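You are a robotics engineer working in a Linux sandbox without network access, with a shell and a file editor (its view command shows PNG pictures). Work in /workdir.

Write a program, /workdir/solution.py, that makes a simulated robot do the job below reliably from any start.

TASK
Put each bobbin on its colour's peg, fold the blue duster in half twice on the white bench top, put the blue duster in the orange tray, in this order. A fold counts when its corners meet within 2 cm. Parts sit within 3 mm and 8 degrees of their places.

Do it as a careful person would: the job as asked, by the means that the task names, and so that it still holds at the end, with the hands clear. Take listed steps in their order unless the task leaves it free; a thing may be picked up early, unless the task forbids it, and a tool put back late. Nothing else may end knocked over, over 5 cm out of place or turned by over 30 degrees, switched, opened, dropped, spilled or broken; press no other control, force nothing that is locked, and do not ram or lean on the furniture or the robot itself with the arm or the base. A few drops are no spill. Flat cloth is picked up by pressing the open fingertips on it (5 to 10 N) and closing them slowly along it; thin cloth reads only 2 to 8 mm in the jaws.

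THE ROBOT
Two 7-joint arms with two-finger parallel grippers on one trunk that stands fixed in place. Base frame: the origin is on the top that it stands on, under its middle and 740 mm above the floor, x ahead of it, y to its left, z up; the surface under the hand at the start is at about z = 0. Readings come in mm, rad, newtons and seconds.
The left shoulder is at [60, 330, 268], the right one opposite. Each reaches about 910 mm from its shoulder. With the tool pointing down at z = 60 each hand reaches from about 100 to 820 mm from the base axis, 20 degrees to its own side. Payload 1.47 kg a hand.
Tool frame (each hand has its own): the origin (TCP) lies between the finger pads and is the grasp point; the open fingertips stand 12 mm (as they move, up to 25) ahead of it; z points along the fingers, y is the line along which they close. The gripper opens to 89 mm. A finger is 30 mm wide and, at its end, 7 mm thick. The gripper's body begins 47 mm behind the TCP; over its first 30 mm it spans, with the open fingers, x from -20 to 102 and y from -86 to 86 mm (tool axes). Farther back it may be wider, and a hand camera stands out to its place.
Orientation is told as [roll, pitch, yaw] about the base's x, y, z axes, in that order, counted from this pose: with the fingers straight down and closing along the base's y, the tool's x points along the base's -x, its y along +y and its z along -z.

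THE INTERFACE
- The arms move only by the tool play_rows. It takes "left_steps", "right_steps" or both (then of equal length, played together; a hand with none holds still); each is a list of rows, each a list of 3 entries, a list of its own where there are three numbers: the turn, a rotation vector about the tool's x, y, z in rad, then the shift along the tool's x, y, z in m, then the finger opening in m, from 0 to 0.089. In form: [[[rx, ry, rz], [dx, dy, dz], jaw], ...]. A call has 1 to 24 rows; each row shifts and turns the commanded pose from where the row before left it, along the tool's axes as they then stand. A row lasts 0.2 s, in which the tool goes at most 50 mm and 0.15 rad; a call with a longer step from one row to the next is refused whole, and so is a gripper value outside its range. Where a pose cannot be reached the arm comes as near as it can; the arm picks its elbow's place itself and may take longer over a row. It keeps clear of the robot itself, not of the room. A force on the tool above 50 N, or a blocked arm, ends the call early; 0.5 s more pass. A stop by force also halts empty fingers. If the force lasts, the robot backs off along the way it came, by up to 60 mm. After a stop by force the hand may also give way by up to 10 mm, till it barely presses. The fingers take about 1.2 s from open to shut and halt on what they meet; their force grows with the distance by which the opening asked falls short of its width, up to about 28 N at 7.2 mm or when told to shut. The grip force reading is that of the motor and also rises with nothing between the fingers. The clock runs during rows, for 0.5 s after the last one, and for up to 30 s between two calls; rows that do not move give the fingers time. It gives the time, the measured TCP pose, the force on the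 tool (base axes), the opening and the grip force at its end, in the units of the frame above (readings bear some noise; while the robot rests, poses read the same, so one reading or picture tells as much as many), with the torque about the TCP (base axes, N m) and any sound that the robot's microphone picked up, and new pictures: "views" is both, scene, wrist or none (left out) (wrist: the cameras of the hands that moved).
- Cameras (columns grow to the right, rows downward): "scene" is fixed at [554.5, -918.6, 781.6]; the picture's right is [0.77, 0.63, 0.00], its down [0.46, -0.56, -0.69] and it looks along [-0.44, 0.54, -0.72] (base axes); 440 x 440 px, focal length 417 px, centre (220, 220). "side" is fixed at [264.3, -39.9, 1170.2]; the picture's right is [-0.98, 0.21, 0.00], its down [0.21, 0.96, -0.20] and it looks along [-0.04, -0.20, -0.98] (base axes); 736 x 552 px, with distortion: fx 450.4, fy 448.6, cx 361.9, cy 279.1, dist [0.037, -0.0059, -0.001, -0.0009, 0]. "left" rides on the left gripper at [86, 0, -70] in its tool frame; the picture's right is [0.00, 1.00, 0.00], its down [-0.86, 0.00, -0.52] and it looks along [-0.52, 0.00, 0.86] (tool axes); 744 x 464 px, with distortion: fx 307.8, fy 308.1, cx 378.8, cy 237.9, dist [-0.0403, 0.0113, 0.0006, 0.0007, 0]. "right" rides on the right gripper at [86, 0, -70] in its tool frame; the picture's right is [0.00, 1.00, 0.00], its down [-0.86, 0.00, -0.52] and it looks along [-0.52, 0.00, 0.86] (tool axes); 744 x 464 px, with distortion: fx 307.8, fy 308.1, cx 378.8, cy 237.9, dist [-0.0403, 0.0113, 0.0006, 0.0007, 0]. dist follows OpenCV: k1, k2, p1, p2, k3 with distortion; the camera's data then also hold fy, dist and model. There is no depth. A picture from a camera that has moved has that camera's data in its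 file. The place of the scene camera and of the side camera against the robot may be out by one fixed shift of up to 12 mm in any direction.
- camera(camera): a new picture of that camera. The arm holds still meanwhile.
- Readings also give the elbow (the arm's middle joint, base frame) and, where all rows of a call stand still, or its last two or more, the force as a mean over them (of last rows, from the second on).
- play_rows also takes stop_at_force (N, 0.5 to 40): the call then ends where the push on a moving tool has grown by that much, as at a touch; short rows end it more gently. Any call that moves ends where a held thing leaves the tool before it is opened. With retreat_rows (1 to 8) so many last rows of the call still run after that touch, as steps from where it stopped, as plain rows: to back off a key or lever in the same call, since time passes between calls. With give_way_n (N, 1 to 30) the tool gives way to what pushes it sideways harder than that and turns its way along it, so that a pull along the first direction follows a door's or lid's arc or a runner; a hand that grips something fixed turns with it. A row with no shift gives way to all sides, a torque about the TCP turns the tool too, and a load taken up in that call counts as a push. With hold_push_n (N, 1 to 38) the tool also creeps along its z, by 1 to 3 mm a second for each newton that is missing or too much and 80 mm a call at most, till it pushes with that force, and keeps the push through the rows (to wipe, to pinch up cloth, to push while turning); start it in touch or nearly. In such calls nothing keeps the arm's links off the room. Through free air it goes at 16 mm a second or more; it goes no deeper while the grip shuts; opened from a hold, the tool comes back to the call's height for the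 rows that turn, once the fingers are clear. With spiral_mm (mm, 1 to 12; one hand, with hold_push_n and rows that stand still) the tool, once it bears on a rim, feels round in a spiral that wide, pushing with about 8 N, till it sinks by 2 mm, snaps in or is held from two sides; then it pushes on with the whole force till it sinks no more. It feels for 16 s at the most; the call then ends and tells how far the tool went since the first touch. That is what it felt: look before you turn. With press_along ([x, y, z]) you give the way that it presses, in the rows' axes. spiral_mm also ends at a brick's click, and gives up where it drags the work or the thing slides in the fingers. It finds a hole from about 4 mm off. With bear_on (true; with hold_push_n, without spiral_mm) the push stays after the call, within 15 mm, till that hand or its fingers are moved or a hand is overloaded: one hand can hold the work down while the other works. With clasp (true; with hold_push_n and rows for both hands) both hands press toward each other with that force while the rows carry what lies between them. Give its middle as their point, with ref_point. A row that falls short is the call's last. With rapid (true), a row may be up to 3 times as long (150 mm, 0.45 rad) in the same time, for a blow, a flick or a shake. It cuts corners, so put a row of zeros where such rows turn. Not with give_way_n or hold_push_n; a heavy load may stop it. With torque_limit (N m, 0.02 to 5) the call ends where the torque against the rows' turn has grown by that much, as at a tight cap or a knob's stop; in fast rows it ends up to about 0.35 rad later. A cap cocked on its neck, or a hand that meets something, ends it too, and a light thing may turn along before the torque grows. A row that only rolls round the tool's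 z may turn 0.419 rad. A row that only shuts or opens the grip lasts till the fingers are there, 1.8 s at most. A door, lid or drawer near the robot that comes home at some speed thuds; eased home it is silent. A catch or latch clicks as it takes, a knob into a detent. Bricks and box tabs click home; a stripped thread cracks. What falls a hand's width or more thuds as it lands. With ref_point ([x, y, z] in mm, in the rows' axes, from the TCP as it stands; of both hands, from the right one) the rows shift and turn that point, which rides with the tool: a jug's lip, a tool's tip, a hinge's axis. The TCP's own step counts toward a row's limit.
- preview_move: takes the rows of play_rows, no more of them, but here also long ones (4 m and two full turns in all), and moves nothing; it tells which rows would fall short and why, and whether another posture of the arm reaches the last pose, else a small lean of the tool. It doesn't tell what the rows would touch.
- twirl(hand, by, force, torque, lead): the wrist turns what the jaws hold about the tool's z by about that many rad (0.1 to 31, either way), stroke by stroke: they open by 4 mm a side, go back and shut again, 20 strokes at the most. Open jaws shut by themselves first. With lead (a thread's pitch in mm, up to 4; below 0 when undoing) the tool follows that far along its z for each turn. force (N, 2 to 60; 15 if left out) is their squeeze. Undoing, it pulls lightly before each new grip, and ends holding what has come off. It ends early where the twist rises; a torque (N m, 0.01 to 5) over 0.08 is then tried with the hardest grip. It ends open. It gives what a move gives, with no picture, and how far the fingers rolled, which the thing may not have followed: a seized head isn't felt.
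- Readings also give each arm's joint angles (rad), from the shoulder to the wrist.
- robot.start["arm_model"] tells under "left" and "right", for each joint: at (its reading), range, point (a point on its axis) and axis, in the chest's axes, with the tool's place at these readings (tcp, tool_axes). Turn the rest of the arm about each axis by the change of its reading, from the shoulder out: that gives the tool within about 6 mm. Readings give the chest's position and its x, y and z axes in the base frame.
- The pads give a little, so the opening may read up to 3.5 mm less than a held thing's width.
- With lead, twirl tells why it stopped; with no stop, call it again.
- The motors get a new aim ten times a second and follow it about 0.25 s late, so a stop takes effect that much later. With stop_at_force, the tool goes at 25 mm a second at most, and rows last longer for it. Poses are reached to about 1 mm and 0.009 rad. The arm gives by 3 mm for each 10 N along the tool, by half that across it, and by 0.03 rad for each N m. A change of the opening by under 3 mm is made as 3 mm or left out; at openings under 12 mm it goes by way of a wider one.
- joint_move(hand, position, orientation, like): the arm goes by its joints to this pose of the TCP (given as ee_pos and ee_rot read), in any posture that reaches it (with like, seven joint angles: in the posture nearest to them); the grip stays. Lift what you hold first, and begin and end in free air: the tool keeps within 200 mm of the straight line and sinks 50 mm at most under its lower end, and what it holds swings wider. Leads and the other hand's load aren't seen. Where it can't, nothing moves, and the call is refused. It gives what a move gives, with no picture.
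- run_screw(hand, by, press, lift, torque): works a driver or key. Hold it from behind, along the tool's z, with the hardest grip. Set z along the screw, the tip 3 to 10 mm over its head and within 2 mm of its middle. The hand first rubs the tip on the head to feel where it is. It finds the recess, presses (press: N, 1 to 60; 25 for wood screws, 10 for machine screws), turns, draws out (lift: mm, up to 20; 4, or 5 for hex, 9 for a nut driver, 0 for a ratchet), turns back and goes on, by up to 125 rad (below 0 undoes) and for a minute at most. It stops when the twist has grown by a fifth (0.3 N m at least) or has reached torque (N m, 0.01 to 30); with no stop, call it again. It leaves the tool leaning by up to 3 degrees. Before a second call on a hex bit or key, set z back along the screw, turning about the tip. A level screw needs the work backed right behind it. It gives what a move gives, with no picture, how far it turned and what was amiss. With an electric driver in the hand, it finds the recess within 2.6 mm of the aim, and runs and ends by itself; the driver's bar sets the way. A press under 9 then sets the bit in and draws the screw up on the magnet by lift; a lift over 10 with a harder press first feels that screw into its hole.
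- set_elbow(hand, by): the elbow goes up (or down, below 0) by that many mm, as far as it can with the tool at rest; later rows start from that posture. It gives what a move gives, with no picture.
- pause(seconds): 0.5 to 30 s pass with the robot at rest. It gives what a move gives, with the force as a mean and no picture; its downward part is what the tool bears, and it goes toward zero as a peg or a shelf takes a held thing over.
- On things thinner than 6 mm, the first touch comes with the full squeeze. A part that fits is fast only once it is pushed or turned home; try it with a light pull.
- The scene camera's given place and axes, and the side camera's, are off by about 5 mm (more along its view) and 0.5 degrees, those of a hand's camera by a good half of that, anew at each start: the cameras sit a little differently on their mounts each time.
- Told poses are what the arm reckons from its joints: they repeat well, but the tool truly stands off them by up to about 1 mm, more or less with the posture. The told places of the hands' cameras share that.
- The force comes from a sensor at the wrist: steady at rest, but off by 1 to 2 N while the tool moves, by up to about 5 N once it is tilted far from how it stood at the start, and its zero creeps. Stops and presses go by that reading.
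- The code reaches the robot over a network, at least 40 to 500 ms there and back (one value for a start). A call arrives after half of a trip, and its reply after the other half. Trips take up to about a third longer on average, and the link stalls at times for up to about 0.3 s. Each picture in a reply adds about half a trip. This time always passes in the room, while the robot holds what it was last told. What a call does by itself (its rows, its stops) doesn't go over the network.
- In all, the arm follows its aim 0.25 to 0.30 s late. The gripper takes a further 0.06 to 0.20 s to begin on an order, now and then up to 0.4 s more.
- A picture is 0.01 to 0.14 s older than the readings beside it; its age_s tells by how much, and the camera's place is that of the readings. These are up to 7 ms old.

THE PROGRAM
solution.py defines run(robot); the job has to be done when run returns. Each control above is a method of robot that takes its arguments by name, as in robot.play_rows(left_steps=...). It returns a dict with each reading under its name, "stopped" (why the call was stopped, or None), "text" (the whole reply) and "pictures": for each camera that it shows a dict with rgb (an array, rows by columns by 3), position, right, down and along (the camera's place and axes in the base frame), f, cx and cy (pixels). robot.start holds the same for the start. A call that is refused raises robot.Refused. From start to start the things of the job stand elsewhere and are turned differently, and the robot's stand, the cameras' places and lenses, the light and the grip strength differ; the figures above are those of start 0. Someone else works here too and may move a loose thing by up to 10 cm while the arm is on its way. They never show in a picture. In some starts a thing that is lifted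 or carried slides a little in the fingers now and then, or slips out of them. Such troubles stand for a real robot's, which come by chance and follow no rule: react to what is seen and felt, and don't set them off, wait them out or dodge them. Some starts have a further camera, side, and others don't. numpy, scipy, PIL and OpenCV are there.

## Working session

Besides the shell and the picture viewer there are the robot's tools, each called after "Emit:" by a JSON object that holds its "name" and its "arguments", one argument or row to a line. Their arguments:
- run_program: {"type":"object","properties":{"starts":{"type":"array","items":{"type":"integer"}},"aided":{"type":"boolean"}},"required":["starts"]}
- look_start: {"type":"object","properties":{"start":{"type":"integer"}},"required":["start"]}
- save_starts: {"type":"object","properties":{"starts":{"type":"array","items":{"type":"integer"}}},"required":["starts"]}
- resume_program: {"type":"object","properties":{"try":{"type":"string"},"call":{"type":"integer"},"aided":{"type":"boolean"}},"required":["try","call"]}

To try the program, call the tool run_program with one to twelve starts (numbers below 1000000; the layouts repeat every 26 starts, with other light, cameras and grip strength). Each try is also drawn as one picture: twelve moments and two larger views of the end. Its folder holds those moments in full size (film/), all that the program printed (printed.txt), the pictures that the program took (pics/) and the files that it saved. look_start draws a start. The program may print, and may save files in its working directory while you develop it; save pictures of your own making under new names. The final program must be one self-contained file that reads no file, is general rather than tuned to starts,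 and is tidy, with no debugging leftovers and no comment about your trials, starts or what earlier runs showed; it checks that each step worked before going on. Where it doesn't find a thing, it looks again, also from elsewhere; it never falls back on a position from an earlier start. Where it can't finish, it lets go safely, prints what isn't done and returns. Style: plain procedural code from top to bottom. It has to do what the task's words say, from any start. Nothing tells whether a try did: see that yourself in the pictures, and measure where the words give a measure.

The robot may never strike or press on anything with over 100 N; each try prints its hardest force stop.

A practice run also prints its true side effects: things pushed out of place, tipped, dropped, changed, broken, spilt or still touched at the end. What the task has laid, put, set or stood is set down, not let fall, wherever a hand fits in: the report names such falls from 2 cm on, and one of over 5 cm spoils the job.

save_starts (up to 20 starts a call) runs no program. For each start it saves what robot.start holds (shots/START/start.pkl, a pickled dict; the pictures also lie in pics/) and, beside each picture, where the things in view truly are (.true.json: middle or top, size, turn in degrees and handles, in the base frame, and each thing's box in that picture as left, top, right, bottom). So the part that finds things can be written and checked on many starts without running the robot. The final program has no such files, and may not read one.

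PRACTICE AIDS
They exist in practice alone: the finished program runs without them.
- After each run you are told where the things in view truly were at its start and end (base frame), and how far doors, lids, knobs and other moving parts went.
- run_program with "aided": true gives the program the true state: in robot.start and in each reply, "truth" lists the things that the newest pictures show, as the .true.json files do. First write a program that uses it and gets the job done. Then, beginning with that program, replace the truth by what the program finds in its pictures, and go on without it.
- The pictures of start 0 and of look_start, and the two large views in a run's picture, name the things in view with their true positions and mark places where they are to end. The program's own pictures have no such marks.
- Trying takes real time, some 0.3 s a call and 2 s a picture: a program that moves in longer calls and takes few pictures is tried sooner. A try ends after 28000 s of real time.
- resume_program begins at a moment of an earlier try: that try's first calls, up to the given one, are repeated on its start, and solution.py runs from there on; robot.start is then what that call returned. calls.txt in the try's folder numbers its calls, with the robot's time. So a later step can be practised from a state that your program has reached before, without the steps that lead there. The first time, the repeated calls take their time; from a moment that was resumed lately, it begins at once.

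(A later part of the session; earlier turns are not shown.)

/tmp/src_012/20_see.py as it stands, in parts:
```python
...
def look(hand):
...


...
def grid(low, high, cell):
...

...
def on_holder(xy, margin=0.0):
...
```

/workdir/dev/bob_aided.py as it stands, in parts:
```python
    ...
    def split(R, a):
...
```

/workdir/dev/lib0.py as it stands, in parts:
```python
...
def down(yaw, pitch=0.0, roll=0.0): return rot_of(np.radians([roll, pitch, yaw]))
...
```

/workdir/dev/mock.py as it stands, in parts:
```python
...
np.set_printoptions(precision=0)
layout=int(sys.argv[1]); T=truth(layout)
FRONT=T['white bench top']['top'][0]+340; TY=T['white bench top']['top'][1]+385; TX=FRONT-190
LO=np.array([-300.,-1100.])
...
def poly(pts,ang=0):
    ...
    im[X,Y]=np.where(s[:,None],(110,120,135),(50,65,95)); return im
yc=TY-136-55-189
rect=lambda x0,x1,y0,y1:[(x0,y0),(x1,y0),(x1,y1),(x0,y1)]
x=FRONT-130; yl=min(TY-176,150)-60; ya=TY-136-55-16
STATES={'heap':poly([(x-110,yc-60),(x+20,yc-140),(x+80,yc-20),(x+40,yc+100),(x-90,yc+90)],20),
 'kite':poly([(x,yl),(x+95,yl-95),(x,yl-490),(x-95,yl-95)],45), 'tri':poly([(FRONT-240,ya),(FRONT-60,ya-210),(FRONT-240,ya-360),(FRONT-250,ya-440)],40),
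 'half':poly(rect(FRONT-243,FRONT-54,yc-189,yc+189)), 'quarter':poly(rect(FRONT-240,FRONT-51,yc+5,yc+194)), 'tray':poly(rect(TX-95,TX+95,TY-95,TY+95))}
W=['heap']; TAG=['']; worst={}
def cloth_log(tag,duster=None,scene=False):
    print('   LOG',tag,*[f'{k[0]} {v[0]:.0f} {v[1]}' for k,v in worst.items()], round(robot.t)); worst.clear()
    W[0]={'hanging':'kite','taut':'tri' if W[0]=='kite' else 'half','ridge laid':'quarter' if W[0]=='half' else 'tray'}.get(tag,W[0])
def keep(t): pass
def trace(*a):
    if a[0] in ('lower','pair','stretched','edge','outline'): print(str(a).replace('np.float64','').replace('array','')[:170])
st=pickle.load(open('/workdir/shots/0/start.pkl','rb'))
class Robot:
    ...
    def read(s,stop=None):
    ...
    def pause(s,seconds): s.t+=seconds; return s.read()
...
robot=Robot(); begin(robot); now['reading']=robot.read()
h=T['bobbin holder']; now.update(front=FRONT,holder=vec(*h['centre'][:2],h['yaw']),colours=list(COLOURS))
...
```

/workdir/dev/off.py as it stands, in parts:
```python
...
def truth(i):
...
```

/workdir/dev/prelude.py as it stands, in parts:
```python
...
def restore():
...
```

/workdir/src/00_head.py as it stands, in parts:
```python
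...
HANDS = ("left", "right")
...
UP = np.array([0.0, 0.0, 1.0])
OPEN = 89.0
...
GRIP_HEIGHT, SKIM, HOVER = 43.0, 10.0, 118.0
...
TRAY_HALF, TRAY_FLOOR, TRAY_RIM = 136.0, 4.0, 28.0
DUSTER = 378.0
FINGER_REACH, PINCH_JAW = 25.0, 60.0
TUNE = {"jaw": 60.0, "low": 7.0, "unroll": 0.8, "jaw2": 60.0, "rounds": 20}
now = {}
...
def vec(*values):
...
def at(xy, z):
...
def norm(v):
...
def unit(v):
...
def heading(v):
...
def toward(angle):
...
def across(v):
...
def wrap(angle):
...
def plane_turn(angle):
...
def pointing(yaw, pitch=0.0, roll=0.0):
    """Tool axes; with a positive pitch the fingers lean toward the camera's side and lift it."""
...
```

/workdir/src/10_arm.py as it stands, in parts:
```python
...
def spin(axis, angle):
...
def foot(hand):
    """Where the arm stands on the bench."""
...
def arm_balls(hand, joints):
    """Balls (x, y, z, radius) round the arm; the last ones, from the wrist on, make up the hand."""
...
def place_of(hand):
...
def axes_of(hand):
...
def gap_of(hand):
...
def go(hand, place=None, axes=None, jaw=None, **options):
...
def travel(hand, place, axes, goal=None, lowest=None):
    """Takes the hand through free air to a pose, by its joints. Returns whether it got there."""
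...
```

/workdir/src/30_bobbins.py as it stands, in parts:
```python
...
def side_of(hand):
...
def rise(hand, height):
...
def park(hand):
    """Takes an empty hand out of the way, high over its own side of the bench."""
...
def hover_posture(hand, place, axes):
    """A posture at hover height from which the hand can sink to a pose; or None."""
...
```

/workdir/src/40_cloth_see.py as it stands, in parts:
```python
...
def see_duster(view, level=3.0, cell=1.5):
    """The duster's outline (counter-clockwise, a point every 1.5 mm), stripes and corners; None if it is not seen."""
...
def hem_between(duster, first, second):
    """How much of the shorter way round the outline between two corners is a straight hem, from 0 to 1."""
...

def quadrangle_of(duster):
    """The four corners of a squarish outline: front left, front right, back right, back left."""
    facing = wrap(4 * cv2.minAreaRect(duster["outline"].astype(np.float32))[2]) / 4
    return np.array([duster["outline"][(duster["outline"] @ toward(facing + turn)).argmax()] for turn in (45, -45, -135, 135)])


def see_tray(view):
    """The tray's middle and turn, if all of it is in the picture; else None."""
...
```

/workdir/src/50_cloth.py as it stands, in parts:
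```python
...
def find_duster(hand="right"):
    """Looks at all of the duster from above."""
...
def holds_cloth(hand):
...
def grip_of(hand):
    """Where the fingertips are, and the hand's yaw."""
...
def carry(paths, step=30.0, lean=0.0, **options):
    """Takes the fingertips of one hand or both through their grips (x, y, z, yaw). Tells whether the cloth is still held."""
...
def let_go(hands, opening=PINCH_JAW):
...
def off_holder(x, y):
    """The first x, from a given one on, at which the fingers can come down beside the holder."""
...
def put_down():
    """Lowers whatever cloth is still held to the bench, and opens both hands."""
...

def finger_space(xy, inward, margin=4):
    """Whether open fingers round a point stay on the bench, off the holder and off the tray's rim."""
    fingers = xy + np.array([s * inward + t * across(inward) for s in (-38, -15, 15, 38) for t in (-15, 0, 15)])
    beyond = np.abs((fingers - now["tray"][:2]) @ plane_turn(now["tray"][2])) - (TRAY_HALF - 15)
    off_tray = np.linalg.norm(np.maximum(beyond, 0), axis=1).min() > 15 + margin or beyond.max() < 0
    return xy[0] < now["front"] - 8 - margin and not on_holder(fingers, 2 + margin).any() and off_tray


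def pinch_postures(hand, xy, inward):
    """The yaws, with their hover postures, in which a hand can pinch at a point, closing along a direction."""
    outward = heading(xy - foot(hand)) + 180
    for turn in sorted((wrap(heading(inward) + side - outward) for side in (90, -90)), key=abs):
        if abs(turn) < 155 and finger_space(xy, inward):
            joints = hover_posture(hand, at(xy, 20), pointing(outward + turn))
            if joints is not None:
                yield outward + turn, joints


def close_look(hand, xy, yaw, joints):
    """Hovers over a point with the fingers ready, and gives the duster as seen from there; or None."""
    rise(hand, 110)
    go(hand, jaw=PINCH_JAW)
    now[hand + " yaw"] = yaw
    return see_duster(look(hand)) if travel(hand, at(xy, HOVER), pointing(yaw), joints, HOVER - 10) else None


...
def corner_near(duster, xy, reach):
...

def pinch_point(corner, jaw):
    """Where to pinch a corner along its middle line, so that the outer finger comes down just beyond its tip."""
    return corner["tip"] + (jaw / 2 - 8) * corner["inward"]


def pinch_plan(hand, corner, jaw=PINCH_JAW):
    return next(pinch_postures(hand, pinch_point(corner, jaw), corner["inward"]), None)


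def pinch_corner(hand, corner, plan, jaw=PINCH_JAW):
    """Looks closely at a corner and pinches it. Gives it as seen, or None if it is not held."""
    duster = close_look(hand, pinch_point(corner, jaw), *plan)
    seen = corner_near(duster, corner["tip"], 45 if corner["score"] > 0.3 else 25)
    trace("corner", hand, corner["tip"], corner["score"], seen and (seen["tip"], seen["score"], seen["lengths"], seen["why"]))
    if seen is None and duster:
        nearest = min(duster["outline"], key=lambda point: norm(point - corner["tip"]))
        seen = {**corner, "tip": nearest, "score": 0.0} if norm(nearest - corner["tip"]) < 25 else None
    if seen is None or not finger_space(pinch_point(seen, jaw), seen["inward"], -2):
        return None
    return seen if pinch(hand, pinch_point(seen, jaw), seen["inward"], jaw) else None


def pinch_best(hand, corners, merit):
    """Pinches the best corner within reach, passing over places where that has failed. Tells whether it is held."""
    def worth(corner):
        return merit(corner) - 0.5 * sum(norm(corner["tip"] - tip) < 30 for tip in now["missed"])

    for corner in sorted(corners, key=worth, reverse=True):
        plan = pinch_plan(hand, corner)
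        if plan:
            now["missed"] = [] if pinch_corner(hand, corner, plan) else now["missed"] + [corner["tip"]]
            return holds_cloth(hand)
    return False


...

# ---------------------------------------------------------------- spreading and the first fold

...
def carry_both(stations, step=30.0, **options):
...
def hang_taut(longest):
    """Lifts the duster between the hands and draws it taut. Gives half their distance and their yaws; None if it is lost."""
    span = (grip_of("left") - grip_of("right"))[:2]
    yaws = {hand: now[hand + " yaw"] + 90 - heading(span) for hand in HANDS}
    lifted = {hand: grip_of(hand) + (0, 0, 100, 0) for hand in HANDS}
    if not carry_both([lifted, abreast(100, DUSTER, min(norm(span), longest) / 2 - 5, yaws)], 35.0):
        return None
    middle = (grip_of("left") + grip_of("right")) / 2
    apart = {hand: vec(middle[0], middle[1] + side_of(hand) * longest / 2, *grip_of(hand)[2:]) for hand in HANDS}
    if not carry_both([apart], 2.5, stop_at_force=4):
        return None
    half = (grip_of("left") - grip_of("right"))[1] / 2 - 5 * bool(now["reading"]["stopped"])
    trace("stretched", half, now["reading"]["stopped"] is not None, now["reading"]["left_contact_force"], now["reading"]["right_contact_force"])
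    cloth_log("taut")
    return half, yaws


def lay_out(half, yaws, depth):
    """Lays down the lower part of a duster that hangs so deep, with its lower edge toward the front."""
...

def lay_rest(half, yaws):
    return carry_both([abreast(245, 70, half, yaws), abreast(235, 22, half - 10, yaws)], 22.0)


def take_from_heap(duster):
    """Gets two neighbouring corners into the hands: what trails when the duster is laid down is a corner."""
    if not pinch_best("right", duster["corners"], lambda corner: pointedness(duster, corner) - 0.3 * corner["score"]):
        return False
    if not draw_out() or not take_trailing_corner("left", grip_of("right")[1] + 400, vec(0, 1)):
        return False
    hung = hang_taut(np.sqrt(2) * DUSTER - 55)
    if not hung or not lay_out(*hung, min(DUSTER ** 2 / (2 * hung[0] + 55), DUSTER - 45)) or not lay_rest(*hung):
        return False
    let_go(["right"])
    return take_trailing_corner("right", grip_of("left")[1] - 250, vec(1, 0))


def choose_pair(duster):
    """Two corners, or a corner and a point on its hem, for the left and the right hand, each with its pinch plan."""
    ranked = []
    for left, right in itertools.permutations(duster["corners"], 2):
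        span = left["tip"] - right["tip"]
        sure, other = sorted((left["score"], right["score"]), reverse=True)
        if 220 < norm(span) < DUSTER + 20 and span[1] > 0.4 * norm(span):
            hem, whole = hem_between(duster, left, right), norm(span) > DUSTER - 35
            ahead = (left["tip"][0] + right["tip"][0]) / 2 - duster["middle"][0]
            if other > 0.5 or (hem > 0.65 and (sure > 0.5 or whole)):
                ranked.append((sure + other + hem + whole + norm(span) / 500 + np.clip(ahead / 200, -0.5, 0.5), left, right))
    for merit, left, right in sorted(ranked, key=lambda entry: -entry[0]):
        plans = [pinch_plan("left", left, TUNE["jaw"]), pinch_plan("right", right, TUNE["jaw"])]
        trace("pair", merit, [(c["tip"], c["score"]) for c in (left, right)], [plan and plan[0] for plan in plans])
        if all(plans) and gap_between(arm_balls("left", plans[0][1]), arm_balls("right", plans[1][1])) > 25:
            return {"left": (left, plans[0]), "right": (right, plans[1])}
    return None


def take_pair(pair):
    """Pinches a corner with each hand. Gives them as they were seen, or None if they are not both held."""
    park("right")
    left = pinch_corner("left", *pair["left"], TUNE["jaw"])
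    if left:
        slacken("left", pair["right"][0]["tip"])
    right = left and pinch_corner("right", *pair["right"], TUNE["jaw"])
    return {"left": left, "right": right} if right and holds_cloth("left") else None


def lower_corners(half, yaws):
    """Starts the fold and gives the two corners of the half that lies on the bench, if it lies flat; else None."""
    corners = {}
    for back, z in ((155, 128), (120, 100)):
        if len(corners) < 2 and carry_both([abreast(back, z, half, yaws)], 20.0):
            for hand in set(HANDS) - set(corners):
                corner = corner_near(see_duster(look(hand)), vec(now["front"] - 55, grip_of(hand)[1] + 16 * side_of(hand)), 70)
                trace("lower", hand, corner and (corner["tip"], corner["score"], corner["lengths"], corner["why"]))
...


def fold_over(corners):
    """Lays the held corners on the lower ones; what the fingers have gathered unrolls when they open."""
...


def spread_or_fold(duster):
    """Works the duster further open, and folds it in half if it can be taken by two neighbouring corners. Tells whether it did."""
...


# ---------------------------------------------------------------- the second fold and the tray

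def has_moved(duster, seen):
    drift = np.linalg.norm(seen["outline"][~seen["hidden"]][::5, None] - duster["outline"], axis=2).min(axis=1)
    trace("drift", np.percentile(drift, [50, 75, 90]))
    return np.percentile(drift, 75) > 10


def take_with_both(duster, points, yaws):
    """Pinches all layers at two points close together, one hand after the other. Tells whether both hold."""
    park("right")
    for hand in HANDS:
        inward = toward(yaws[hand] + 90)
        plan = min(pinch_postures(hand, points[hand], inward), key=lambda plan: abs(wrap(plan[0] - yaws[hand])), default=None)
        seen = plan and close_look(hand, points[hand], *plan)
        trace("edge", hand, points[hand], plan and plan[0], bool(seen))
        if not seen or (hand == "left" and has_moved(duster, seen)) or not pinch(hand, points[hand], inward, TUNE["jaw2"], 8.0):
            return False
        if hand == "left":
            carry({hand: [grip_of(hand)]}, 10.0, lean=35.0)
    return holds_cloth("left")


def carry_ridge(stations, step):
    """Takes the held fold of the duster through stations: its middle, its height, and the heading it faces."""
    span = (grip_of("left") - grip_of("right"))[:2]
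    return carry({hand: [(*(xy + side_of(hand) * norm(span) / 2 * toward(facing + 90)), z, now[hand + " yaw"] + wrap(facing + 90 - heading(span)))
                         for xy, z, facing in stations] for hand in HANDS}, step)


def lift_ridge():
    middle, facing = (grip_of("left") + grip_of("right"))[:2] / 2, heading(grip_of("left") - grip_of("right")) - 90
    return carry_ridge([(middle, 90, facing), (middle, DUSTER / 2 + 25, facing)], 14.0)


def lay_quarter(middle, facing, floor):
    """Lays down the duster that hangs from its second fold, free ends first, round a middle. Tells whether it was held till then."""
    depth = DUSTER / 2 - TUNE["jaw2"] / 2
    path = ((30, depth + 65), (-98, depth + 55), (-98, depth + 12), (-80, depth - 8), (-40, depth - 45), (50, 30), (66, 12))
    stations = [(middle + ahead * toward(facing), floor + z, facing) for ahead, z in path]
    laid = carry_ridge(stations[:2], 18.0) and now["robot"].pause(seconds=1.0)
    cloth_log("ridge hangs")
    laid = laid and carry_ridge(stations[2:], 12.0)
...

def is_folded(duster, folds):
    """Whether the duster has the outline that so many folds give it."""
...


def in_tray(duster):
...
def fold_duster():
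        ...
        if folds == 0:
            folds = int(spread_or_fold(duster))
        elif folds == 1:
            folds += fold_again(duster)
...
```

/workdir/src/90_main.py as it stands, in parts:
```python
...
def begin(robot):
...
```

```bash
cd /workdir && rm -rf /tmp/src_013 && cp -r src /tmp/src_013 && cp -r src dev/src_013 && python3 - <<'E'
import re
s=open('src/50_cloth.py').read()
def cut(name):
    global s
    m=re.search(r'^def %s\(.*?(?=^def |^# ----|\Z)'%name,s,flags=re.S|re.M); assert m,name
    return m
def put(name,text):
    global s
    m=cut(name); s=s[:m.start()]+(text.strip('\n')+'\n\n\n' if text else '')+s[m.end():]

put('finger_space','''
def finger_space(xy, inward, jaw, margin=4):
    """Whether open fingers round a point stay on the bench, off the holder and off the tray's rim."""
    fingers = xy + np.array([s * inward + t * across(inward) for s in np.linspace(-1, 1, 4) * (jaw / 2 + 8) for t in (-15, 0, 15)])
    beyond = np.abs((fingers - now["tray"][:2]) @ plane_turn(now["tray"][2])) - (TRAY_HALF - 15)
    off_tray = np.linalg.norm(np.maximum(beyond, 0), axis=1).min() > 15 + margin or beyond.max() < 0
    return xy[0] < now["front"] - 8 - margin and not on_holder(fingers, 2 + margin).any() and off_tray
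''')
put('pinch_postures','''
def over(xy, z, axes):
    """The tool's place at a height, with its fingertips straight above a point."""
    return at(xy - FINGER_REACH * axes[:2, 2], z)


def pinch_plans(hand, xy, inward, jaw):
    """The ways (yaw, pitch, hover posture) in which a hand can pinch at a point, closing along a direction; upright ones first."""
    outward = heading(xy - foot(hand)) + 180
    turns = sorted((wrap(heading(inward) + side - outward) for side in (90, -90)), key=abs)
    for pitch, turn in itertools.product((0, -9, 9, -18, 18), turns):
        if abs(turn) < 155 and finger_space(xy, inward, jaw):
            axes = pointing(outward + turn, pitch)
            joints = hover_posture(hand, over(xy, 20, axes), axes)
            if joints is not None:
                yield outward + turn, pitch, joints
''')
put('close_look','''
def close_look(hand, xy, plan):
    """Hovers over a point with the fingers ready, and gives the duster as seen from there; or None."""
    rise(hand, 110)
    go(hand, jaw=PINCH_JAW)
    now[hand + " yaw"], axes = plan[0], pointing(*plan[:2])
    return see_duster(look(hand)) if travel(hand, over(xy, HOVER, axes), axes, plan[2], HOVER - 10) else None
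''')
put('pinch','''
def pinch(hand, xy, inward, pitch, jaw, lift=20.0, roll=0.0):
    """Presses the open fingertips on the cloth, closes them along it and lifts a little. Tells whether it is held."""
    now[hand + " yaw"] += wrap(2 * (heading(inward) + 90 - now[hand + " yaw"])) / 2
    axes = spin(at(across(inward), 0), -np.radians(roll)) @ pointing(now[hand + " yaw"], pitch)
    go(hand, over(xy, 80, axes), axes, jaw)
    go(hand, over(xy, 58, axes), axes, stop_at_force=5)
    go(hand, over(xy, 10, axes), axes, step=5.0, stop_at_force=3)
    trace("touched", hand, place_of(hand), inward, pitch)
    press = {"hold_push_n": TUNE["push"], "press_along": (axes.T @ -UP).tolist()}
    go(hand, least=2, **press)
    go(hand, jaw=0.0, least=10, **press)
    go(hand, place_of(hand) + lift * UP, step=9.0)
    cloth_log("pinched " + hand)
    if not holds_cloth(hand):
        let_go([hand])
    return holds_cloth(hand)
''')
put('pinch_point','''
def pinch_point(corner):
    """Where to pinch a corner along its middle line, so that the outer finger comes down just beyond its tip."""
    return corner["tip"] + (PINCH_JAW / 2 - 8) * corner["inward"]
''')
put('pinch_plan','''
def corner_plan(hand, corner):
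    return next(pinch_plans(hand, pinch_point(corner), corner["inward"], PINCH_JAW), None)
''')
put('pinch_corner','''
def pinch_corner(hand, corner, plan):
    """Looks closely at a corner and pinches it. Tells whether it is held."""
    duster = close_look(hand, pinch_point(corner), plan)
    seen = corner_near(duster, corner["tip"], 45 if corner["score"] > 0.3 else 25)
    trace("corner", hand, corner["tip"], corner["score"], seen and (seen["tip"], seen["score"], seen["lengths"], seen["why"]))
    if seen is None and duster:
        nearest = min(duster["outline"], key=lambda point: norm(point - corner["tip"]))
        seen = {**corner, "tip": nearest} if norm(nearest - corner["tip"]) < 25 else None
    if seen is None or not finger_space(pinch_point(seen), seen["inward"], PINCH_JAW, -2):
        return False
    return pinch(hand, pinch_point(seen), seen["inward"], plan[1], PINCH_JAW)
''')
s=s.replace('plan = pinch_plan(hand, corner)','plan = corner_plan(hand, corner)')
s=s.replace('plans = [pinch_plan("left", left, TUNE["jaw"]), pinch_plan("right", right, TUNE["jaw"])]','plans = [corner_plan("left", left), corner_plan("right", right)]')
s=s.replace('arm_balls("left", plans[0][1]), arm_balls("right", plans[1][1])','arm_balls("left", plans[0][2]), arm_balls("right", plans[1][2])')
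put('slacken','')
put('take_pair','''
def take_pair(pair):
    """Pinches a corner with each hand; the first gives slack for the second to gather. Tells whether both are held."""
    park("right")
    if not pinch_corner("left", *pair["left"]):
        return False
    slack = 15 * unit(pair["right"][0]["tip"] - grip_of("left")[:2])
    return carry({"left": [grip_of("left") + (*slack, 0, 0)]}, 10.0) and pinch_corner("right", *pair["right"]) and holds_cloth("left")
''')
put('abreast','''
def folding_middle(half):
    """The y of the folding place, beside the tray and clear of the holder, for hands so far to each side of it."""
    for gap in (55, 44, 34, 24, 14):
        y = now["tray"][1] - TRAY_HALF - gap - max(half + 16, DUSTER / 2)
        if not on_holder(grid((now["front"] - 310, y - DUSTER / 2), (now["front"], y), 10.0)).any():
            break
    return y


def abreast(back, z, half, yaws):
    """Grips for both hands, side by side over the folding place, so far back from the bench's front edge."""
    places = {hand: vec(now["front"] - back, folding_middle(half) + side_of(hand) * half) for hand in HANDS}
    return {hand: vec(off_holder(x, y) if z < 100 else x, y, z, yaws[hand]) for hand, (x, y) in places.items()}
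''')
s=s.replace('abreast(100, DUSTER, min(norm(span), longest)','abreast(60, DUSTER, min(norm(span), longest)')
put('lay_out','''
def lay_slantwise(half, yaws):
    """Lays down a duster that hangs from opposite corners, with the other two toward the front."""
    depth = min(DUSTER ** 2 / (2 * half + 55), DUSTER - 45)
    path = ((10, depth + 30, 0), (25, depth + 10, 0), (90, depth - 35, 0), (235, max(depth - 200, 80), 0), (245, 70, 0), (235, 22, 10))
    return carry_both([abreast(back, z, half - slack, yaws) for back, z, slack in path], 22.0)
''')
put('lay_rest','''
def spread_out(half, yaws):
    """Draws the hanging duster over the bench's front edge, which smooths it, until its front part lies flat."""
    if not carry_both([abreast(-35, DUSTER, half, yaws)], 20.0):
        return
    now["reading"] = now["robot"].pause(seconds=1.5)
    for part in TUNE["spread"]:
        carry_both([abreast(back, z, half, yaws) for back, z in part], 20.0)
        cloth_log("spreading")
    now["duster y"] = folding_middle(half)
''')
s=s.replace('''    if not hung or not lay_out(*hung, min(DUSTER ** 2 / (2 * hung[0] + 55), DUSTER - 45)) or not lay_rest(*hung):''','''    if not hung or not lay_slantwise(*hung):''')
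put('lower_corners',''); put('fold_over','')
put('spread_or_fold','''
def spread(duster):
    """Takes the duster by two neighbouring corners and lays it out."""
    pair = choose_pair(duster) if duster["area"] > 0.3 * DUSTER ** 2 and now["pairs in a row"] < 3 else None
    now["pairs in a row"] = now["pairs in a row"] + 1 if pair else 0
    hung = (take_pair(pair) if pair else take_from_heap(duster)) and hang_taut(DUSTER - 30)
    if hung:
        spread_out(*hung)
''')
s=s.replace('spreading and the first fold','spreading').replace('the second fold and the tray','folding')
i=s.index('def has_moved'); 
s=s[:i]+'''def has_moved(duster, seen):
    drift = np.linalg.norm(seen["outline"][~seen["hidden"]][::5, None] - duster["outline"], axis=2).min(axis=1)
    trace("drift", np.percentile(drift, [25, 50, 75, 90]))
    return np.percentile(drift, 50) > 12


def take_ridge(duster, pinches, jaw, yaw, roll=0.0):
    """Pinches the duster at both ends of a line, one hand after the other, turned near to a yaw. Tells whether both hold."""
    park("right")
    for hand, (xy, inward) in zip(HANDS, pinches):
        plans = pinch_plans(hand, xy, inward, jaw)
        plan = next((plan for plan in plans if yaw is None or abs(wrap(plan[0] - yaw)) < 90), None)
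        seen = plan and close_look(hand, xy, plan)
        trace("edge", hand, xy, plan and plan[:2], bool(seen))
        if not seen or (hand == "left" and has_moved(duster, seen)) or not pinch(hand, xy, inward, plan[1], jaw, 8.0, roll):
            return False
        if hand == "left" and norm(pinches[0][0] - pinches[1][0]) < 250:
            carry({hand: [grip_of(hand)]}, 10.0, lean=35.0)
    return holds_cloth("left")


def carry_ridge(stations, step):
    """Takes the held fold of the duster through stations: its middle, its height, and the heading it faces."""
    span = (grip_of("left") - grip_of("right"))[:2]
    return carry({hand: [(*(xy + side_of(hand) * norm(span) / 2 * toward(facing + 90)), z, now[hand + " yaw"] + wrap(facing + 90 - heading(span)))
                         for xy, z, facing in stations] for hand in HANDS}, step)


def lift_ridge():
    middle, facing = (grip_of("left") + grip_of("right"))[:2] / 2, heading(grip_of("left") - grip_of("right")) - 90
    return carry_ridge([(middle, 90, facing), (middle, DUSTER / 2 + 25, facing)], 14.0)


def draw_in(edge, facing, floor, overhang, inside):
    """Hangs the free ends over an edge (x, y, z) and draws them so far inside it, onto a floor. Tells whether the duster was held till then."""
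    depth = DUSTER / 2 - TUNE["gathered"]
    arc = [(depth - overhang) * toward(angle) for angle in (90, 65, 42, 24)]
    path = [(-30, depth + 45), (-30, depth - overhang), *arc, (depth + inside - 25, floor - edge[2] + 28), (depth + inside, floor - edge[2] + 12)]
    stations = [(edge[:2] - back * toward(facing), edge[2] + z, facing) for back, z in path]
    laid = carry_ridge(stations[:1], 20.0) and now["robot"].pause(seconds=1.5)
    cloth_log("ridge hangs")
    laid = laid and carry_ridge(stations[1:], 14.0)
    cloth_log("ridge laid")
    if laid:
        let_go(HANDS, TUNE["release"])
    return laid


def fold_first(duster, pinches):
    """Lifts the duster along its middle, so that its halves hang together, and lays it down."""
    edge = vec(now["front"], folding_middle(0), 0)
    return take_ridge(duster, pinches, TUNE["jaw1"], None) and lift_ridge() and draw_in(edge, 0.0, 0.0, 45.0, 35.0)


def fold_again(duster):
    """Does the same across the halved duster, and turns it by a quarter on the way."""
    front_left, front_right, back_right, back_left = quadrangle_of(duster)
    front, back = (front_left + front_right) / 2, (back_left + back_right) / 2
    ahead = unit(front - back)
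    pinches = [(back + 16 * ahead, across(ahead)), (front - 16 * ahead, across(ahead))]
    edge = vec(now["front"], now["tray"][1] - TRAY_HALF - 35 - DUSTER / 4, 0)
    return take_ridge(duster, pinches, TUNE["jaw2"], 180.0) and lift_ridge() and draw_in(edge, 0.0, 0.0, 45.0, 25.0)


def lay_in_tray(duster):
    """Takes the folded duster by its second fold and draws it into the tray over its rim."""
    back_right, back_left = quadrangle_of(duster)[2:]
    along = unit(back_left - back_right)
    ahead = -across(along)
    pinches = [(corner - side * 18 * along + TUNE["in3"] * ahead, ahead) for corner, side in ((back_left, 1), (back_right, -1))]
    if not take_ridge(duster, pinches, TUNE["jaw3"], None, TUNE["roll3"]) or not lift_ridge():
        return False
    if not carry_ridge([(now["tray"][:2], 300, now["tray"][2])], 22.0):
        return False
    seen = [tray for tray in (see_tray(look(hand)) for hand in HANDS) if tray is not None]
    trace("tray again", seen, now["tray"])
    if seen and norm(seen[-1][:2] - now["tray"][:2]) > 10:
        now["tray"] = seen[-1]
    rim = at(now["tray"][:2] + TRAY_HALF * toward(now["tray"][2]), TRAY_RIM)
    return draw_in(rim, now["tray"][2], TRAY_FLOOR, 20.0, 42.0)


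'''+s[s.index('def is_folded'):]
s=s.replace('''            folds = int(spread_or_fold(duster))
''','''            pinches = hem_middles(duster)
            if pinches:
                folds += fold_first(duster, pinches)
            else:
                spread(duster)
''')
open('src/50_cloth.py','w').write(s)

s=open('src/40_cloth_see.py').read()
s=s.replace('''def quadrangle_of(''','''def hem_middle(duster, corner, way):
    """The point half a side round the outline from a corner, 16 mm inside, and the hem's direction there; None if that is no flat hem."""
    marks = duster["outline"].take(corner["index"] + way * np.arange(0, 150, 12), axis=0, mode="wrap")
    marks[0] = corner["tip"]
    lengths = np.concatenate([[0], np.cumsum(np.linalg.norm(np.diff(marks, axis=0), axis=1))])
    before, middle, beyond = (vec(*(np.interp(DUSTER / 2 + offset, lengths, c) for c in marks.T)) for offset in (-45, 0, 20))
    straight = norm(middle - marks[0]) / (DUSTER / 2)
    hem = hem_between(duster, corner, {"index": corner["index"] + way * 140, "tip": marks[-1]})
    trace("hem", corner["tip"], corner["score"], middle, straight, hem, heading(beyond - before))
    along = unit(beyond - before)
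    return (middle + 16 * way * across(along), along) if straight > 0.975 and hem > 0.7 else None


def hem_middles(duster):
    """Where to pinch the left and the right hem for the first fold; None unless they lie flat from the front corners on."""
    corners = [corner for corner in duster["corners"] if corner["score"] > 0.3 and corner["tip"][0] > duster["middle"][0]]
    for left, right in itertools.permutations(corners, 2):
        span = left["tip"] - right["tip"]
        if duster["area"] > 0.55 * DUSTER ** 2 and DUSTER - 70 < span[1] and norm(span) < DUSTER + 25:
            pinches = [hem_middle(duster, left, 1), hem_middle(duster, right, -1)]
            if all(pinches):
                return pinches
    return None


def quadrangle_of(''')
open('src/40_cloth_see.py','w').write(s)
s=open('src/00_head.py').read()
s=re.sub(r'TUNE = .*\n','''TUNE = {"push": 7, "jaw1": 44.0, "jaw2": 44.0, "jaw3": 36.0, "in3": 10.0, "roll3": 8.0, "gathered": 20.0, "release": 45.0, "rounds": 20,
        "spread": [((-35, 305), (0, 300), (140, 265), (290, 170)), ((300, 100), (295, 25))]}
''',s)
open('src/00_head.py','w').write(s)
m=open('dev/mock.py').read()
m=m.replace("T=truth(layout)\nFRONT=T['white bench top']['top'][0]+340; TY=T['white bench top']['top'][1]+385;","T=truth(layout)\nFRONT=round(T['cloth tray']['top'][0]+190,-1); TY=T['cloth tray']['top'][1];")
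m=m.replace("'half':poly(rect(FRONT-243,FRONT-54,yc-189,yc+189)), 'quarter':poly(rect(FRONT-240,FRONT-51,yc+5,yc+194))","'flat':poly(rect(FRONT-320,FRONT-30,yc-189,yc+189)), 'half':poly(rot(rect(FRONT-224,FRONT-35,yc-189,yc+189)),SK), 'quarter':poly(rect(FRONT-214,FRONT-25,TY-171-189,TY-171))")
m=m.replace("x=FRONT-130;","SK=float(sys.argv[2]) if len(sys.argv)>2 else 0\nrot=lambda p:(np.array(p)-np.mean(p,axis=0))@plane_turn(SK).T+np.mean(p,axis=0)\nx=FRONT-130;")
m=m.replace("'tri' if W[0]=='kite' else 'half','ridge laid':'quarter' if W[0]=='half' else 'tray'}","'tri' if W[0]=='kite' else 'flat','ridge laid':{'flat':'half','half':'quarter'}.get(W[0],'tray')}")
m=m.replace("yc=TY-136-55-189","h=T['bobbin holder']; now.update(front=FRONT,holder=vec(*h['centre'][:2],h['yaw']),tray=vec(TX,TY,0)); yc=folding_middle(0)")
m=m.replace("('lower','pair','stretched','edge','outline')","('edge',)")
m=m.replace("    print('   LOG',tag,*[f'{k[0]} {v[0]:.0f} {v[1]}' for k,v in worst.items()], round(robot.t)); worst.clear()","    if tag=='survey': print(W[0],end=' ')\n    low=[f'{k[0]} {v[0]:.0f} {v[1]}' for k,v in worst.items() if v[0]<20]; worst.clear()\n    if low: print('   LOG',tag,*low)")
m=m.replace("if a[0] in ('edge',): print(str(a).replace('np.float64','').replace('array','')[:170])","if a[0]=='edge': print(a[1][0],a[2].round(),a[3] and (round(a[3][0]),a[3][1]),a[4],end='; ')")
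open('dev/mock.py','w').write(m)
E
for l in 0 8 15 24; do echo "== $l"; timeout 280 python3 -W ignore dev/mock.py $l 2>&1 | tail -14 | cut -c1-420; done
```

```text
== 0
   UNREACH right [ 244. -218.   24.] [0.54, -0.82, 0.0, 3.03, -0.0, 0.93, -1.03]
   UNREACH right [ 244. -218.   24.] [0.54, -0.82, 0.0, 3.03, -0.0, 0.93, -1.03]
   UNREACH right [ 244. -218.   24.] [0.54, -0.82, 0.0, 3.03, -0.0, 0.93, -1.03]
   UNREACH right [ 244. -218.   24.] [0.54, -0.82, 0.0, 3.03, -0.0, 0.93, -1.03]
   UNREACH right [ 244. -218.   24.] [0.54, -0.82, 0.0, 3.03, -0.0, 0.93, -1.03]
   UNREACH right [ 244. -218.   24.] [0.54, -0.82, 0.0, 3.03, -0.0, 0.93, -1.03]
   UNREACH right [ 244. -218.   24.] [0.54, -0.82, 0.0, 3.03, -0.0, 0.93, -1.03]
   UNREACH right [ 244. -218.   32.] [0.54, -0.82, 0.0, 3.03, -0.0, 0.93, -1.03]
   UNREACH right [ 245. -218.   44.] [0.54, -0.82, 0.0, 3.03, -0.0, 0.93, -1.03]
   UNREACH right [ 247. -218.   56.] [0.54, -0.82, 0.0, 3.03, -0.0, 0.93, -1.03]
   LOG ridge hangs l -27 [265, 88, 287] r -41 [263, -88, 282]
   LOG ridge laid l -15 [337, 204, 187] r -13 [279, 40, 142]
tray    LOG survey l -12 [194, 197, 139] r 0 [185, 40, 140]
time 320.3999999999953
== 8
   UNREACH right [ 244. -218.   24.] [0.54, -0.82, 0.0, 3.03, -0.0, 0.93, -1.03]
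   UNREACH right [ 244. -218.   24.] [0.54, -0.82, 0.0, 3.03, -0.0, 0.93, -1.03]
   UNREACH right [ 244. -218.   24.] [0.54, -0.82, 0.0, 3.03, -0.0, 0.93, -1.03]
   UNREACH right [ 244. -218.   24.] [0.54, -0.82, 0.0, 3.03, -0.0, 0.93, -1.03]
   UNREACH right [ 244. -218.   24.] [0.54, -0.82, 0.0, 3.03, -0.0, 0.93, -1.03]
   UNREACH right [ 244. -218.   24.] [0.54, -0.82, 0.0, 3.03, -0.0, 0.93, -1.03]
   UNREACH right [ 244. -218.   24.] [0.54, -0.82, 0.0, 3.03, -0.0, 0.93, -1.03]
   UNREACH right [ 244. -218.   32.] [0.54, -0.82, 0.0, 3.03, -0.0, 0.93, -1.03]
   UNREACH right [ 245. -218.   44.] [0.54, -0.82, 0.0, 3.03, -0.0, 0.93, -1.03]
   UNREACH right [ 247. -218.   56.] [0.54, -0.82, 0.0, 3.03, -0.0, 0.93, -1.03]
   LOG ridge hangs l -27 [265, 88, 287] r -41 [263, -88, 282]
   LOG ridge laid l -15 [337, 204, 187] r -13 [279, 40, 142]
tray    LOG survey l -12 [194, 197, 139] r 0 [185, 40, 140]
time 319.79999999999535
== 15
heap flat l [282. 168.] (90, 0) True; r [ 282. -178.] (270, 0) True; half l [294.  -5.] (180, 0) True; r [449.  -5.] (180, 0) True;    LOG pinched right r 15 [449, -5, 24]
   LOG ridge hangs l 14 [294, 9, 40] r 17 [449, -6, 44]
quarter l [297. 185.] (90, 0) True; r [297.  33.] (270, 0) True;    LOG pinched right r 2 [293, 33, 58]
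   LOG ridge hangs l -17 [300, 189, 114] r -15 [297, 26, 114]
   LOG ridge laid l -8 [446, 455, 201] r -9 [408, 289, 193]
tray    LOG survey l 7 [238, 457, 39] r 7 [235, 289, 40]
time 330.3999999999953
== 24
heap flat l [282. 309.] None False; flat l [282. 309.] None False; flat l [282. 309.] None False; flat l [282. 309.] None False; flat l [282. 309.] None False; Traceback (most recent call last):
  File "/workdir/dev/mock.py", line 74, in <module>
    fold_duster(); print('time',robot.t)
    ~~~~~~~~~~~^^
  File "<string>", line 1622, in fold_duster
GiveUp: the duster is not folded and in the tray
```

```bash
cd /workdir && python3 - <<'E'
import re
s=open('src/50_cloth.py').read()
def put(name,text):
    global s
    m=re.search(r'^def %s\(.*?(?=^def |^# ----|\Z)'%name,s,flags=re.S|re.M); s=s[:m.start()]+(text.strip('\n')+'\n\n\n' if text else '')+s[m.end():]
put('take_ridge','''
def plan_near(yaw, hand, xy, inward, jaw):
    return next((plan for plan in pinch_plans(hand, xy, inward, jaw) if abs(wrap(plan[0] - yaw)) < 90), None)


def take_ridge(duster, pinches, jaw, yaws, roll=0.0):
    """Pinches the duster at both ends of a line, one hand after the other, turned alike. Tells whether both hold."""
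    park("right")
    yaw = next((yaw for yaw in yaws if all(plan_near(yaw, hand, *spot, jaw) for hand, spot in zip(HANDS, pinches))), None)
    for hand, (xy, inward) in zip(HANDS, pinches):
        plan = yaw and plan_near(yaw, hand, xy, inward, jaw)
        seen = plan and close_look(hand, xy, plan)
        trace("edge", hand, xy, plan and plan[:2], bool(seen))
        if not seen or (hand == "left" and has_moved(duster, seen)) or not pinch(hand, xy, inward, plan[1], jaw, 8.0, roll):
            return False
        if hand == "left" and norm(pinches[0][0] - pinches[1][0]) < 250:
            carry({hand: [grip_of(hand)]}, 10.0, lean=35.0)
    return holds_cloth("left")
''')
s=s.replace('TUNE["jaw1"], None)','TUNE["jaw1"], (90, 270))').replace('TUNE["jaw2"], 180.0)','TUNE["jaw2"], (180,))').replace('TUNE["jaw3"], None,','TUNE["jaw3"], (90, 270),')
open('src/50_cloth.py','w').write(s)
E
cat > dev/e9.py <<'E'
def guard(f):
    def run(robot):
        try:
            f(robot)
        except Exception:
            import traceback
            trace("CRASH", traceback.format_exc())
    return run
def adopt():
    for hand in HANDS:
        now[hand + " jaw"] = 0.0 if gap_of(hand) < 12 else min(gap_of(hand), OPEN)
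        yaw = heading(-across(axes_of(hand)[:2, 1])); outward = heading(place_of(hand)[:2] - foot(hand)) + 180
        now[hand + " yaw"] = outward + wrap(yaw - outward)
def loop(folds, rounds):
    for _ in range(rounds):
        duster = find_duster()
        ok = folds and is_folded(duster, folds)
        keep(f"folds{folds}_{_}")
        if folds == 0:
            pinches = hem_middles(duster)
            if pinches: folds += fold_first(duster, pinches)
            else: spread(duster)
        elif folds == 1: folds += fold_again(duster)
        elif in_tray(duster): return
        elif lay_in_tray(duster): now["duster y"] = now["tray"][1]
        put_down()
E
cat > dev/x1.py <<'E'
@guard
def run(robot):
    begin(robot); restore(); adopt()
    spread_out((grip_of("left") - grip_of("right"))[1] / 2 - 5, {h: now[h + " yaw"] for h in HANDS})
    put_down()
    loop(0, 3)
    find_duster(); keep("end")
E
timeout 250 python3 -W ignore dev/mock.py 6 2>&1 | tail -14 | cut -c1-420; python3 build.py dev/e9.py dev/x1.py runs/013_start6/state_folds0_0.pkl
```

```text
heap flat l [282. -32.] (89, 0) True; r [ 283. -378.] (90, -18) True; half l [ 294. -205.] (180, 0) True; r [ 449. -205.] (180, 0) True;    LOG pinched right r 15 [449, -205, 24]
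   LOG ridge hangs l 15 [294, -191, 40] r 17 [449, -207, 44]
quarter l [296. -15.] (90, 0) True; r [ 297. -167.] (90, 0) True; tray time 320.1999999999953
runs/013_start6/state_folds0_0.pkl call [('164', '241.7', 'joint_move'), ('165', '241.9', 'camera')]
1749 lines
```

Emit:
{"name": "resume_program", "arguments": {
  "try": "013_start6",
  "call": 217,
  "aided": true
}}

```text
start 6: the program ran to its end; ended at 522 s after 107 calls; force stops 0; side effects: none; picture: runs/014_start6/film.png
truly, at the start (base frame, mm): bobbin holder middle [65.0, -575.0, 24.0], turned -81.0 degrees; red wire bobbin middle [318.0, -352.0, 23.0], turned 164.0 degrees; white wire bobbin middle [199.0, -453.0, 23.0], turned 115.0 degrees; green wire bobbin middle [412.0, -632.0, 23.0], turned 101.0 degrees; blue wire bobbin middle [197.0, -535.0, 23.0], turned -91.0 degrees; black wire bobbin middle [240.0, -322.0, 23.0], turned -150.0 degrees; yellow wire bobbin middle [413.0, -450.0, 23.0], turned 79.0 degrees; blue duster middle [370.0, -168.0, 22.0], its own corners [[358.0, -209.0, 1.0], [272.0, -123.0, 1.0], [432.0, -167.0, 1.0], [373.0, -247.0, 14.0]], 21% lying open; white bench top top [160.0, -210.0, 0.0], turned 90.0 degrees; cloth tray top [310.0, 175.0, 4.0], turned 90.0 degrees; orange tray middle [310.0, 175.0, 14.0], turned 90.0 degrees
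truly, at the end (base frame, mm): bobbin holder middle [65.0, -575.0, 24.0], turned -80.0 degrees; red wire bobbin middle [20.0, -514.0, 33.0], turned 66.0 degrees; white wire bobbin middle [32.0, -581.0, 33.0], turned 56.0 degrees; green wire bobbin middle [43.0, -647.0, 33.0], turned 54.0 degrees; blue wire bobbin middle [87.0, -502.0, 33.0], turned -115.0 degrees; black wire bobbin middle [99.0, -570.0, 33.0], turned 113.0 degrees; yellow wire bobbin middle [110.0, -637.0, 33.0], turned 20.0 degrees; blue duster middle [286.0, -205.0, 2.0], its own corners [[469.0, -26.0, 1.0], [425.0, -417.0, 1.0], [242.0, -392.0, 4.0], [272.0, -4.0, 4.0]], 73% lying open; white bench top top [160.0, -210.0, 0.0], turned 90.0 degrees; cloth tray top [310.0, 175.0, 4.0], turned 90.0 degrees
```

```bash
cd /workdir; python3 -W ignore dev/lg.py 014_start6; cat runs/014_start6/log.txt | grep -v touched | cut -c1-200 | head -40; cat dev/t19.py dev/t14.py dev/t16.py
```

```text
== 014_start6 1072|c0] RESTORED folds0_0 241.70 354.70
[355|1072|c0] RESTORED folds0_0 241.70 354.70
[365|1114|c4]    cloth spreading ((449, -10, 1), (447, -400, 1), (212, -371, 170), (216, -32, 169)) 0.63 top 182 l=[215, -32, 169]/2.9 r=[214, -369, 170]/2.0
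[368|1131|c6]    cloth spreading ((449, -10, 1), (446, -401, 1), (208, -373, 25), (209, -33, 26)) 0.74 top 38 l=[209, -34, 25]/2.9 r=[210, -371, 25]/2.0
[400|1212|c24]    seen pic 8 area 0.78 (((447, -400), 0.91), ((446, -13), 0.89))
[400|1212|c24]    cloth survey ((449, -10, 1), (446, -401, 1), (246, -391, 3), (243, -11, 3)) 0.75 top 16 l=[380, 446, 375]/60.1
[400|1212|c24] KEPT folds0_0 399.70
[400|1212|c24] hem [445.5 -13.2] 0.89 [256.9 -12.5] 1.00 1.00 178.20
[400|1212|c24] hem [ 447.4 -399.9] 0.91 [ 258.8 -400.3] 1.00 1.00 179.51
[407|1225|c29] edge left [256.4 -28.5] (88.20, 0) True
[407|1225|c29] drift [ 3.1  4.5  7.4 22.7]
[420|1266|c36]    cloth pinched left ((448, -8, 1), (445, -401, 1), (245, -390, 3), (257, -1, 20)) 0.72 top 21 l=[257, -28, 8]/2.0
[425|1282|c39] edge right [ 259.  -384.3] (89.51, -18) True
[438|1340|c46]    cloth pinched right ((469, -26, 1), (425, -417, 1), (257, -391, 7), (257, -1, 20)) 0.72 top 21 l=[257, -29, 8]/2.0 r=[259, -384, 10]/0.0
[475|1439|c69]    seen pic 18 area 0.77 (((466, -28), 0.98), ((426, -417), 0.98))
[475|1439|c69]    cloth survey ((469, -26, 1), (425, -417, 1), (242, -392, 4), (272, -4, 4)) 0.73 top 13 l=[379, 446, 375]/60.5
[475|1439|c69] KEPT folds0_1 475.20
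[475|1439|c69] hem [466.4 -28.4] 0.98 [278.3 -14.6] 1.00 1.00 171.51
[475|1439|c69] hem [ 426.  -417.2] 0.98 [ 238.5 -399.3] 1.00 1.00 168.86
[477|1442|c70] edge left [275.9 -30.4] None False
[499|1482|c88]    seen pic 24 area 0.77 (((466, -29), 1.00), ((427, -415), 0.94))
[499|1482|c88]    cloth survey ((469, -26, 1), (425, -417, 1), (242, -392, 4), (272, -4, 4)) 0.73 top 13
[499|1482|c88] KEPT folds0_2 499.20
[499|1482|c88] hem [466.4 -29.1] 1.00 [278.1 -14.6] 1.00 1.00 171.21
[499|1482|c88] hem [ 426.8 -415.5] 0.94 [ 239.4 -399.2] 1.00 1.00 171.06
[501|1485|c89] edge left [275.7 -30.4] None False
[522|1518|c107]    seen pic 30 area 0.77 (((466, -29), 1.00), ((427, -416), 0.94))
[522|1518|c107]    cloth survey ((469, -26, 1), (425, -417, 1), (242, -392, 4), (272, -4, 4)) 0.73 top 13
[522|1518|c107] KEPT end 522.10
exec(open('/workdir/dev/t11.py').read().split("if __name__")[0])
ims=[]
for a in sys.argv[2:]:
    s,c=a.split(':'); run=f'runs/{sys.argv[1]}_start{s}'; load_state(run)
    for x in surveys(run):
        if x[3].startswith('c'+c+' '): ims.append(one(*x,scale=0.68))
tile(ims,4)
exec(open('/workdir/dev/t11.py').read().split("if __name__")[0])
def pic_of_call(run,c):
    L=[l.split() for l in open(run+'/cams.txt')]
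    n=[int(l[0]) for l in L if int(l[1])<=c and l[2] in HANDS][-1]
    return picfile(run,n)
if __name__=='__main__':
  ims=[]
  for a in sys.argv[1:]:
    s,c=a.split(':'); run='runs/'+s; load_state(run)
    f,g=pic_of_call(run,int(c))
    v=loadview(f,g)
    ims.append(cv2.resize(cv2.imread(f),(481,300)))
    ims.append(draw_duster(f,g,lo=v['tcp'][:2]-100,size=(200,200),scale=1.5)[0])
  tile([np.hstack(ims[i:i+2]) for i in range(0,len(ims),2)],2)
exec(open('/workdir/dev/t14.py').read().split("if __name__=='__main__':\n  ims")[0])
ims=[]
for a in sys.argv[1:]:
    s,c=a.split(':'); run='runs/'+s
    f,g=pic_of_call(run,int(c))
    ims.append(cv2.resize(cv2.imread(f),(481,300)))
tile(ims,3)
```

```bash
cd /workdir && cat > dev/t23.py <<'E'
import re,glob,numpy as np,collections
D=collections.defaultdict(lambda:[[],[],[],[]])
for f in glob.glob('runs/*/log.txt'):
    s=int(f.split('start')[1].split('/')[0])
    for l in open(f):
        m=re.search(r'cloth (.*?) (\(\(.*?\)\))',l)
        if m:
            c=np.array(eval(m.group(2)),float)
            for i in range(4):
                a,b=c[i],c[(i+1)%4]
                if max(a[2],b[2])<6: D[s][i].append(np.linalg.norm(a-b))
for s in sorted(D):
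    r=[int(max(d)) if d and max(d)>360 else 0 for d in D[s]]
    if any(r): print(s,r,end=' | ')
E
python3 dev/t23.py; python3 -W ignore dev/t16.py 014_start6:24 014_start6:29 014_start6:69; python3 - <<'E'
import glob
print(sorted(glob.glob('/workdir/runs/014_start6/pics/*.png'))[:14])
E
```

```text
2 [0, 0, 393, 0] | 6 [393, 0, 389, 0] | 9 [0, 0, 393, 0] | 12 [362, 0, 0, 0] | 14 [0, 364, 0, 0] | 17 [0, 376, 0, 0] | 19 [0, 363, 0, 373] | 21 [0, 0, 366, 0] | 25 [362, 0, 0, 379] | 26 [0, 0, 379, 0] | 29 [0, 379, 0, 0] | 36 [367, 0, 389, 0] | 41 [0, 0, 395, 0] | 50 [370, 0, 391, 0] | ['/workdir/runs/014_start6/pics/254_scene.png', '/workdir/runs/014_start6/pics/258_scene.png', '/workdir/runs/014_start6/pics/260_scene.png', '/workdir/runs/014_start6/pics/269_right.png', '/workdir/runs/014_start6/pics/271_right.png', '/workdir/runs/014_start6/pics/273_right.png', '/workdir/runs/014_start6/pics/275_right.png', '/workdir/runs/014_start6/pics/277_right.png', '/workdir/runs/014_start6/pics/279_right.png', '/workdir/runs/014_start6/pics/284_left.png', '/workdir/runs/014_start6/pics/292_scene.png', '/workdir/runs/014_start6/pics/295_right.png', '/workdir/runs/014_start6/pics/302_scene.png', '/workdir/runs/014_start6/pics/316_right.png']
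```

View /workdir/v/a.png

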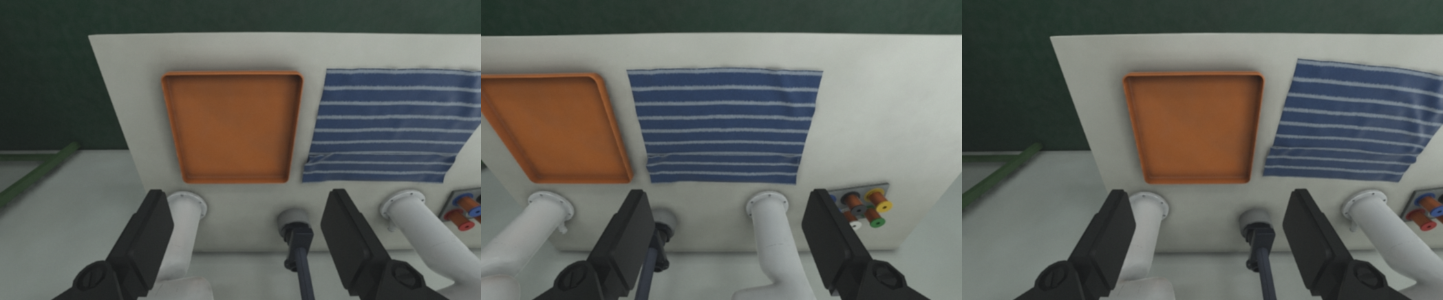

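```bash
cd /workdir && sed -n 1,22p dev/t11.py; python3 - <<'E'
import cv2,numpy as np
p='/workdir/runs/014_start6/pics/'
a=cv2.imread(p+'295_right.png'); b=cv2.imread(p+'302_scene.png'); c=cv2.imread(p+'260_scene.png')
f=lambda im:cv2.resize(im[120:300,130:330],(516,464),interpolation=cv2.INTER_CUBIC)
cv2.imwrite('/workdir/v/a.png',np.hstack([a,f(c),f(b)]))
E
grep touched runs/014_start6/log.txt
```

```text
exec(open('/workdir/dev/off.py').read())
import re
def picfile(run,n):
    L=[l.split() for l in open(run+'/cams.txt')]
    fs=sorted(glob.glob(run+'/pics/*.png')); fs=[f for f in fs if '/000_' not in f]
    return fs[n-1], float(L[n-1][3 if L[n-1][2]=='left' else 4])
def surveys(run):
    L=open(run+'/log.txt').readlines()
    for a,b in zip(L,L[1:]+['']):
        if ' seen pic' in a:
            n=int(re.search(r'pic (\d+)',a).group(1))
            tr=np.array(eval(re.search(r'\(\(.*?\)\)',b).group(0)),float) if ' cloth ' in b else None
            yield (*picfile(run,n),tr,re.search(r'c\d+',a).group(0)+' '+(b.split()[2] if ' cloth ' in b else ''))
def one(f,g,tr,tag,scale=0.55):
    im=draw_duster(f,g,tr,size=(380,560),scale=scale)[0]; cv2.putText(im,tag,(2,im.shape[0]-4),0,0.45,(255,255,255),1); return im
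if __name__=='__main__':
    ims=[]
    for s in sys.argv[1:]:
        run=f'runs/{s}'; load_state(run)
        ims.append([one(*x) for x in list(surveys(run))[:8]])
    n=max(map(len,ims))
    tile([c[i] if i<len(c) else c[0]*0 for i in range(n) for c in ims],len(ims))
[413|1236|c32] touched left [256.8 -29.4  26.6] [-1.  0.] 0
[430|1299|c42] touched right [ 259.9 -392.8   28.1] [-1.  0.] -18
```

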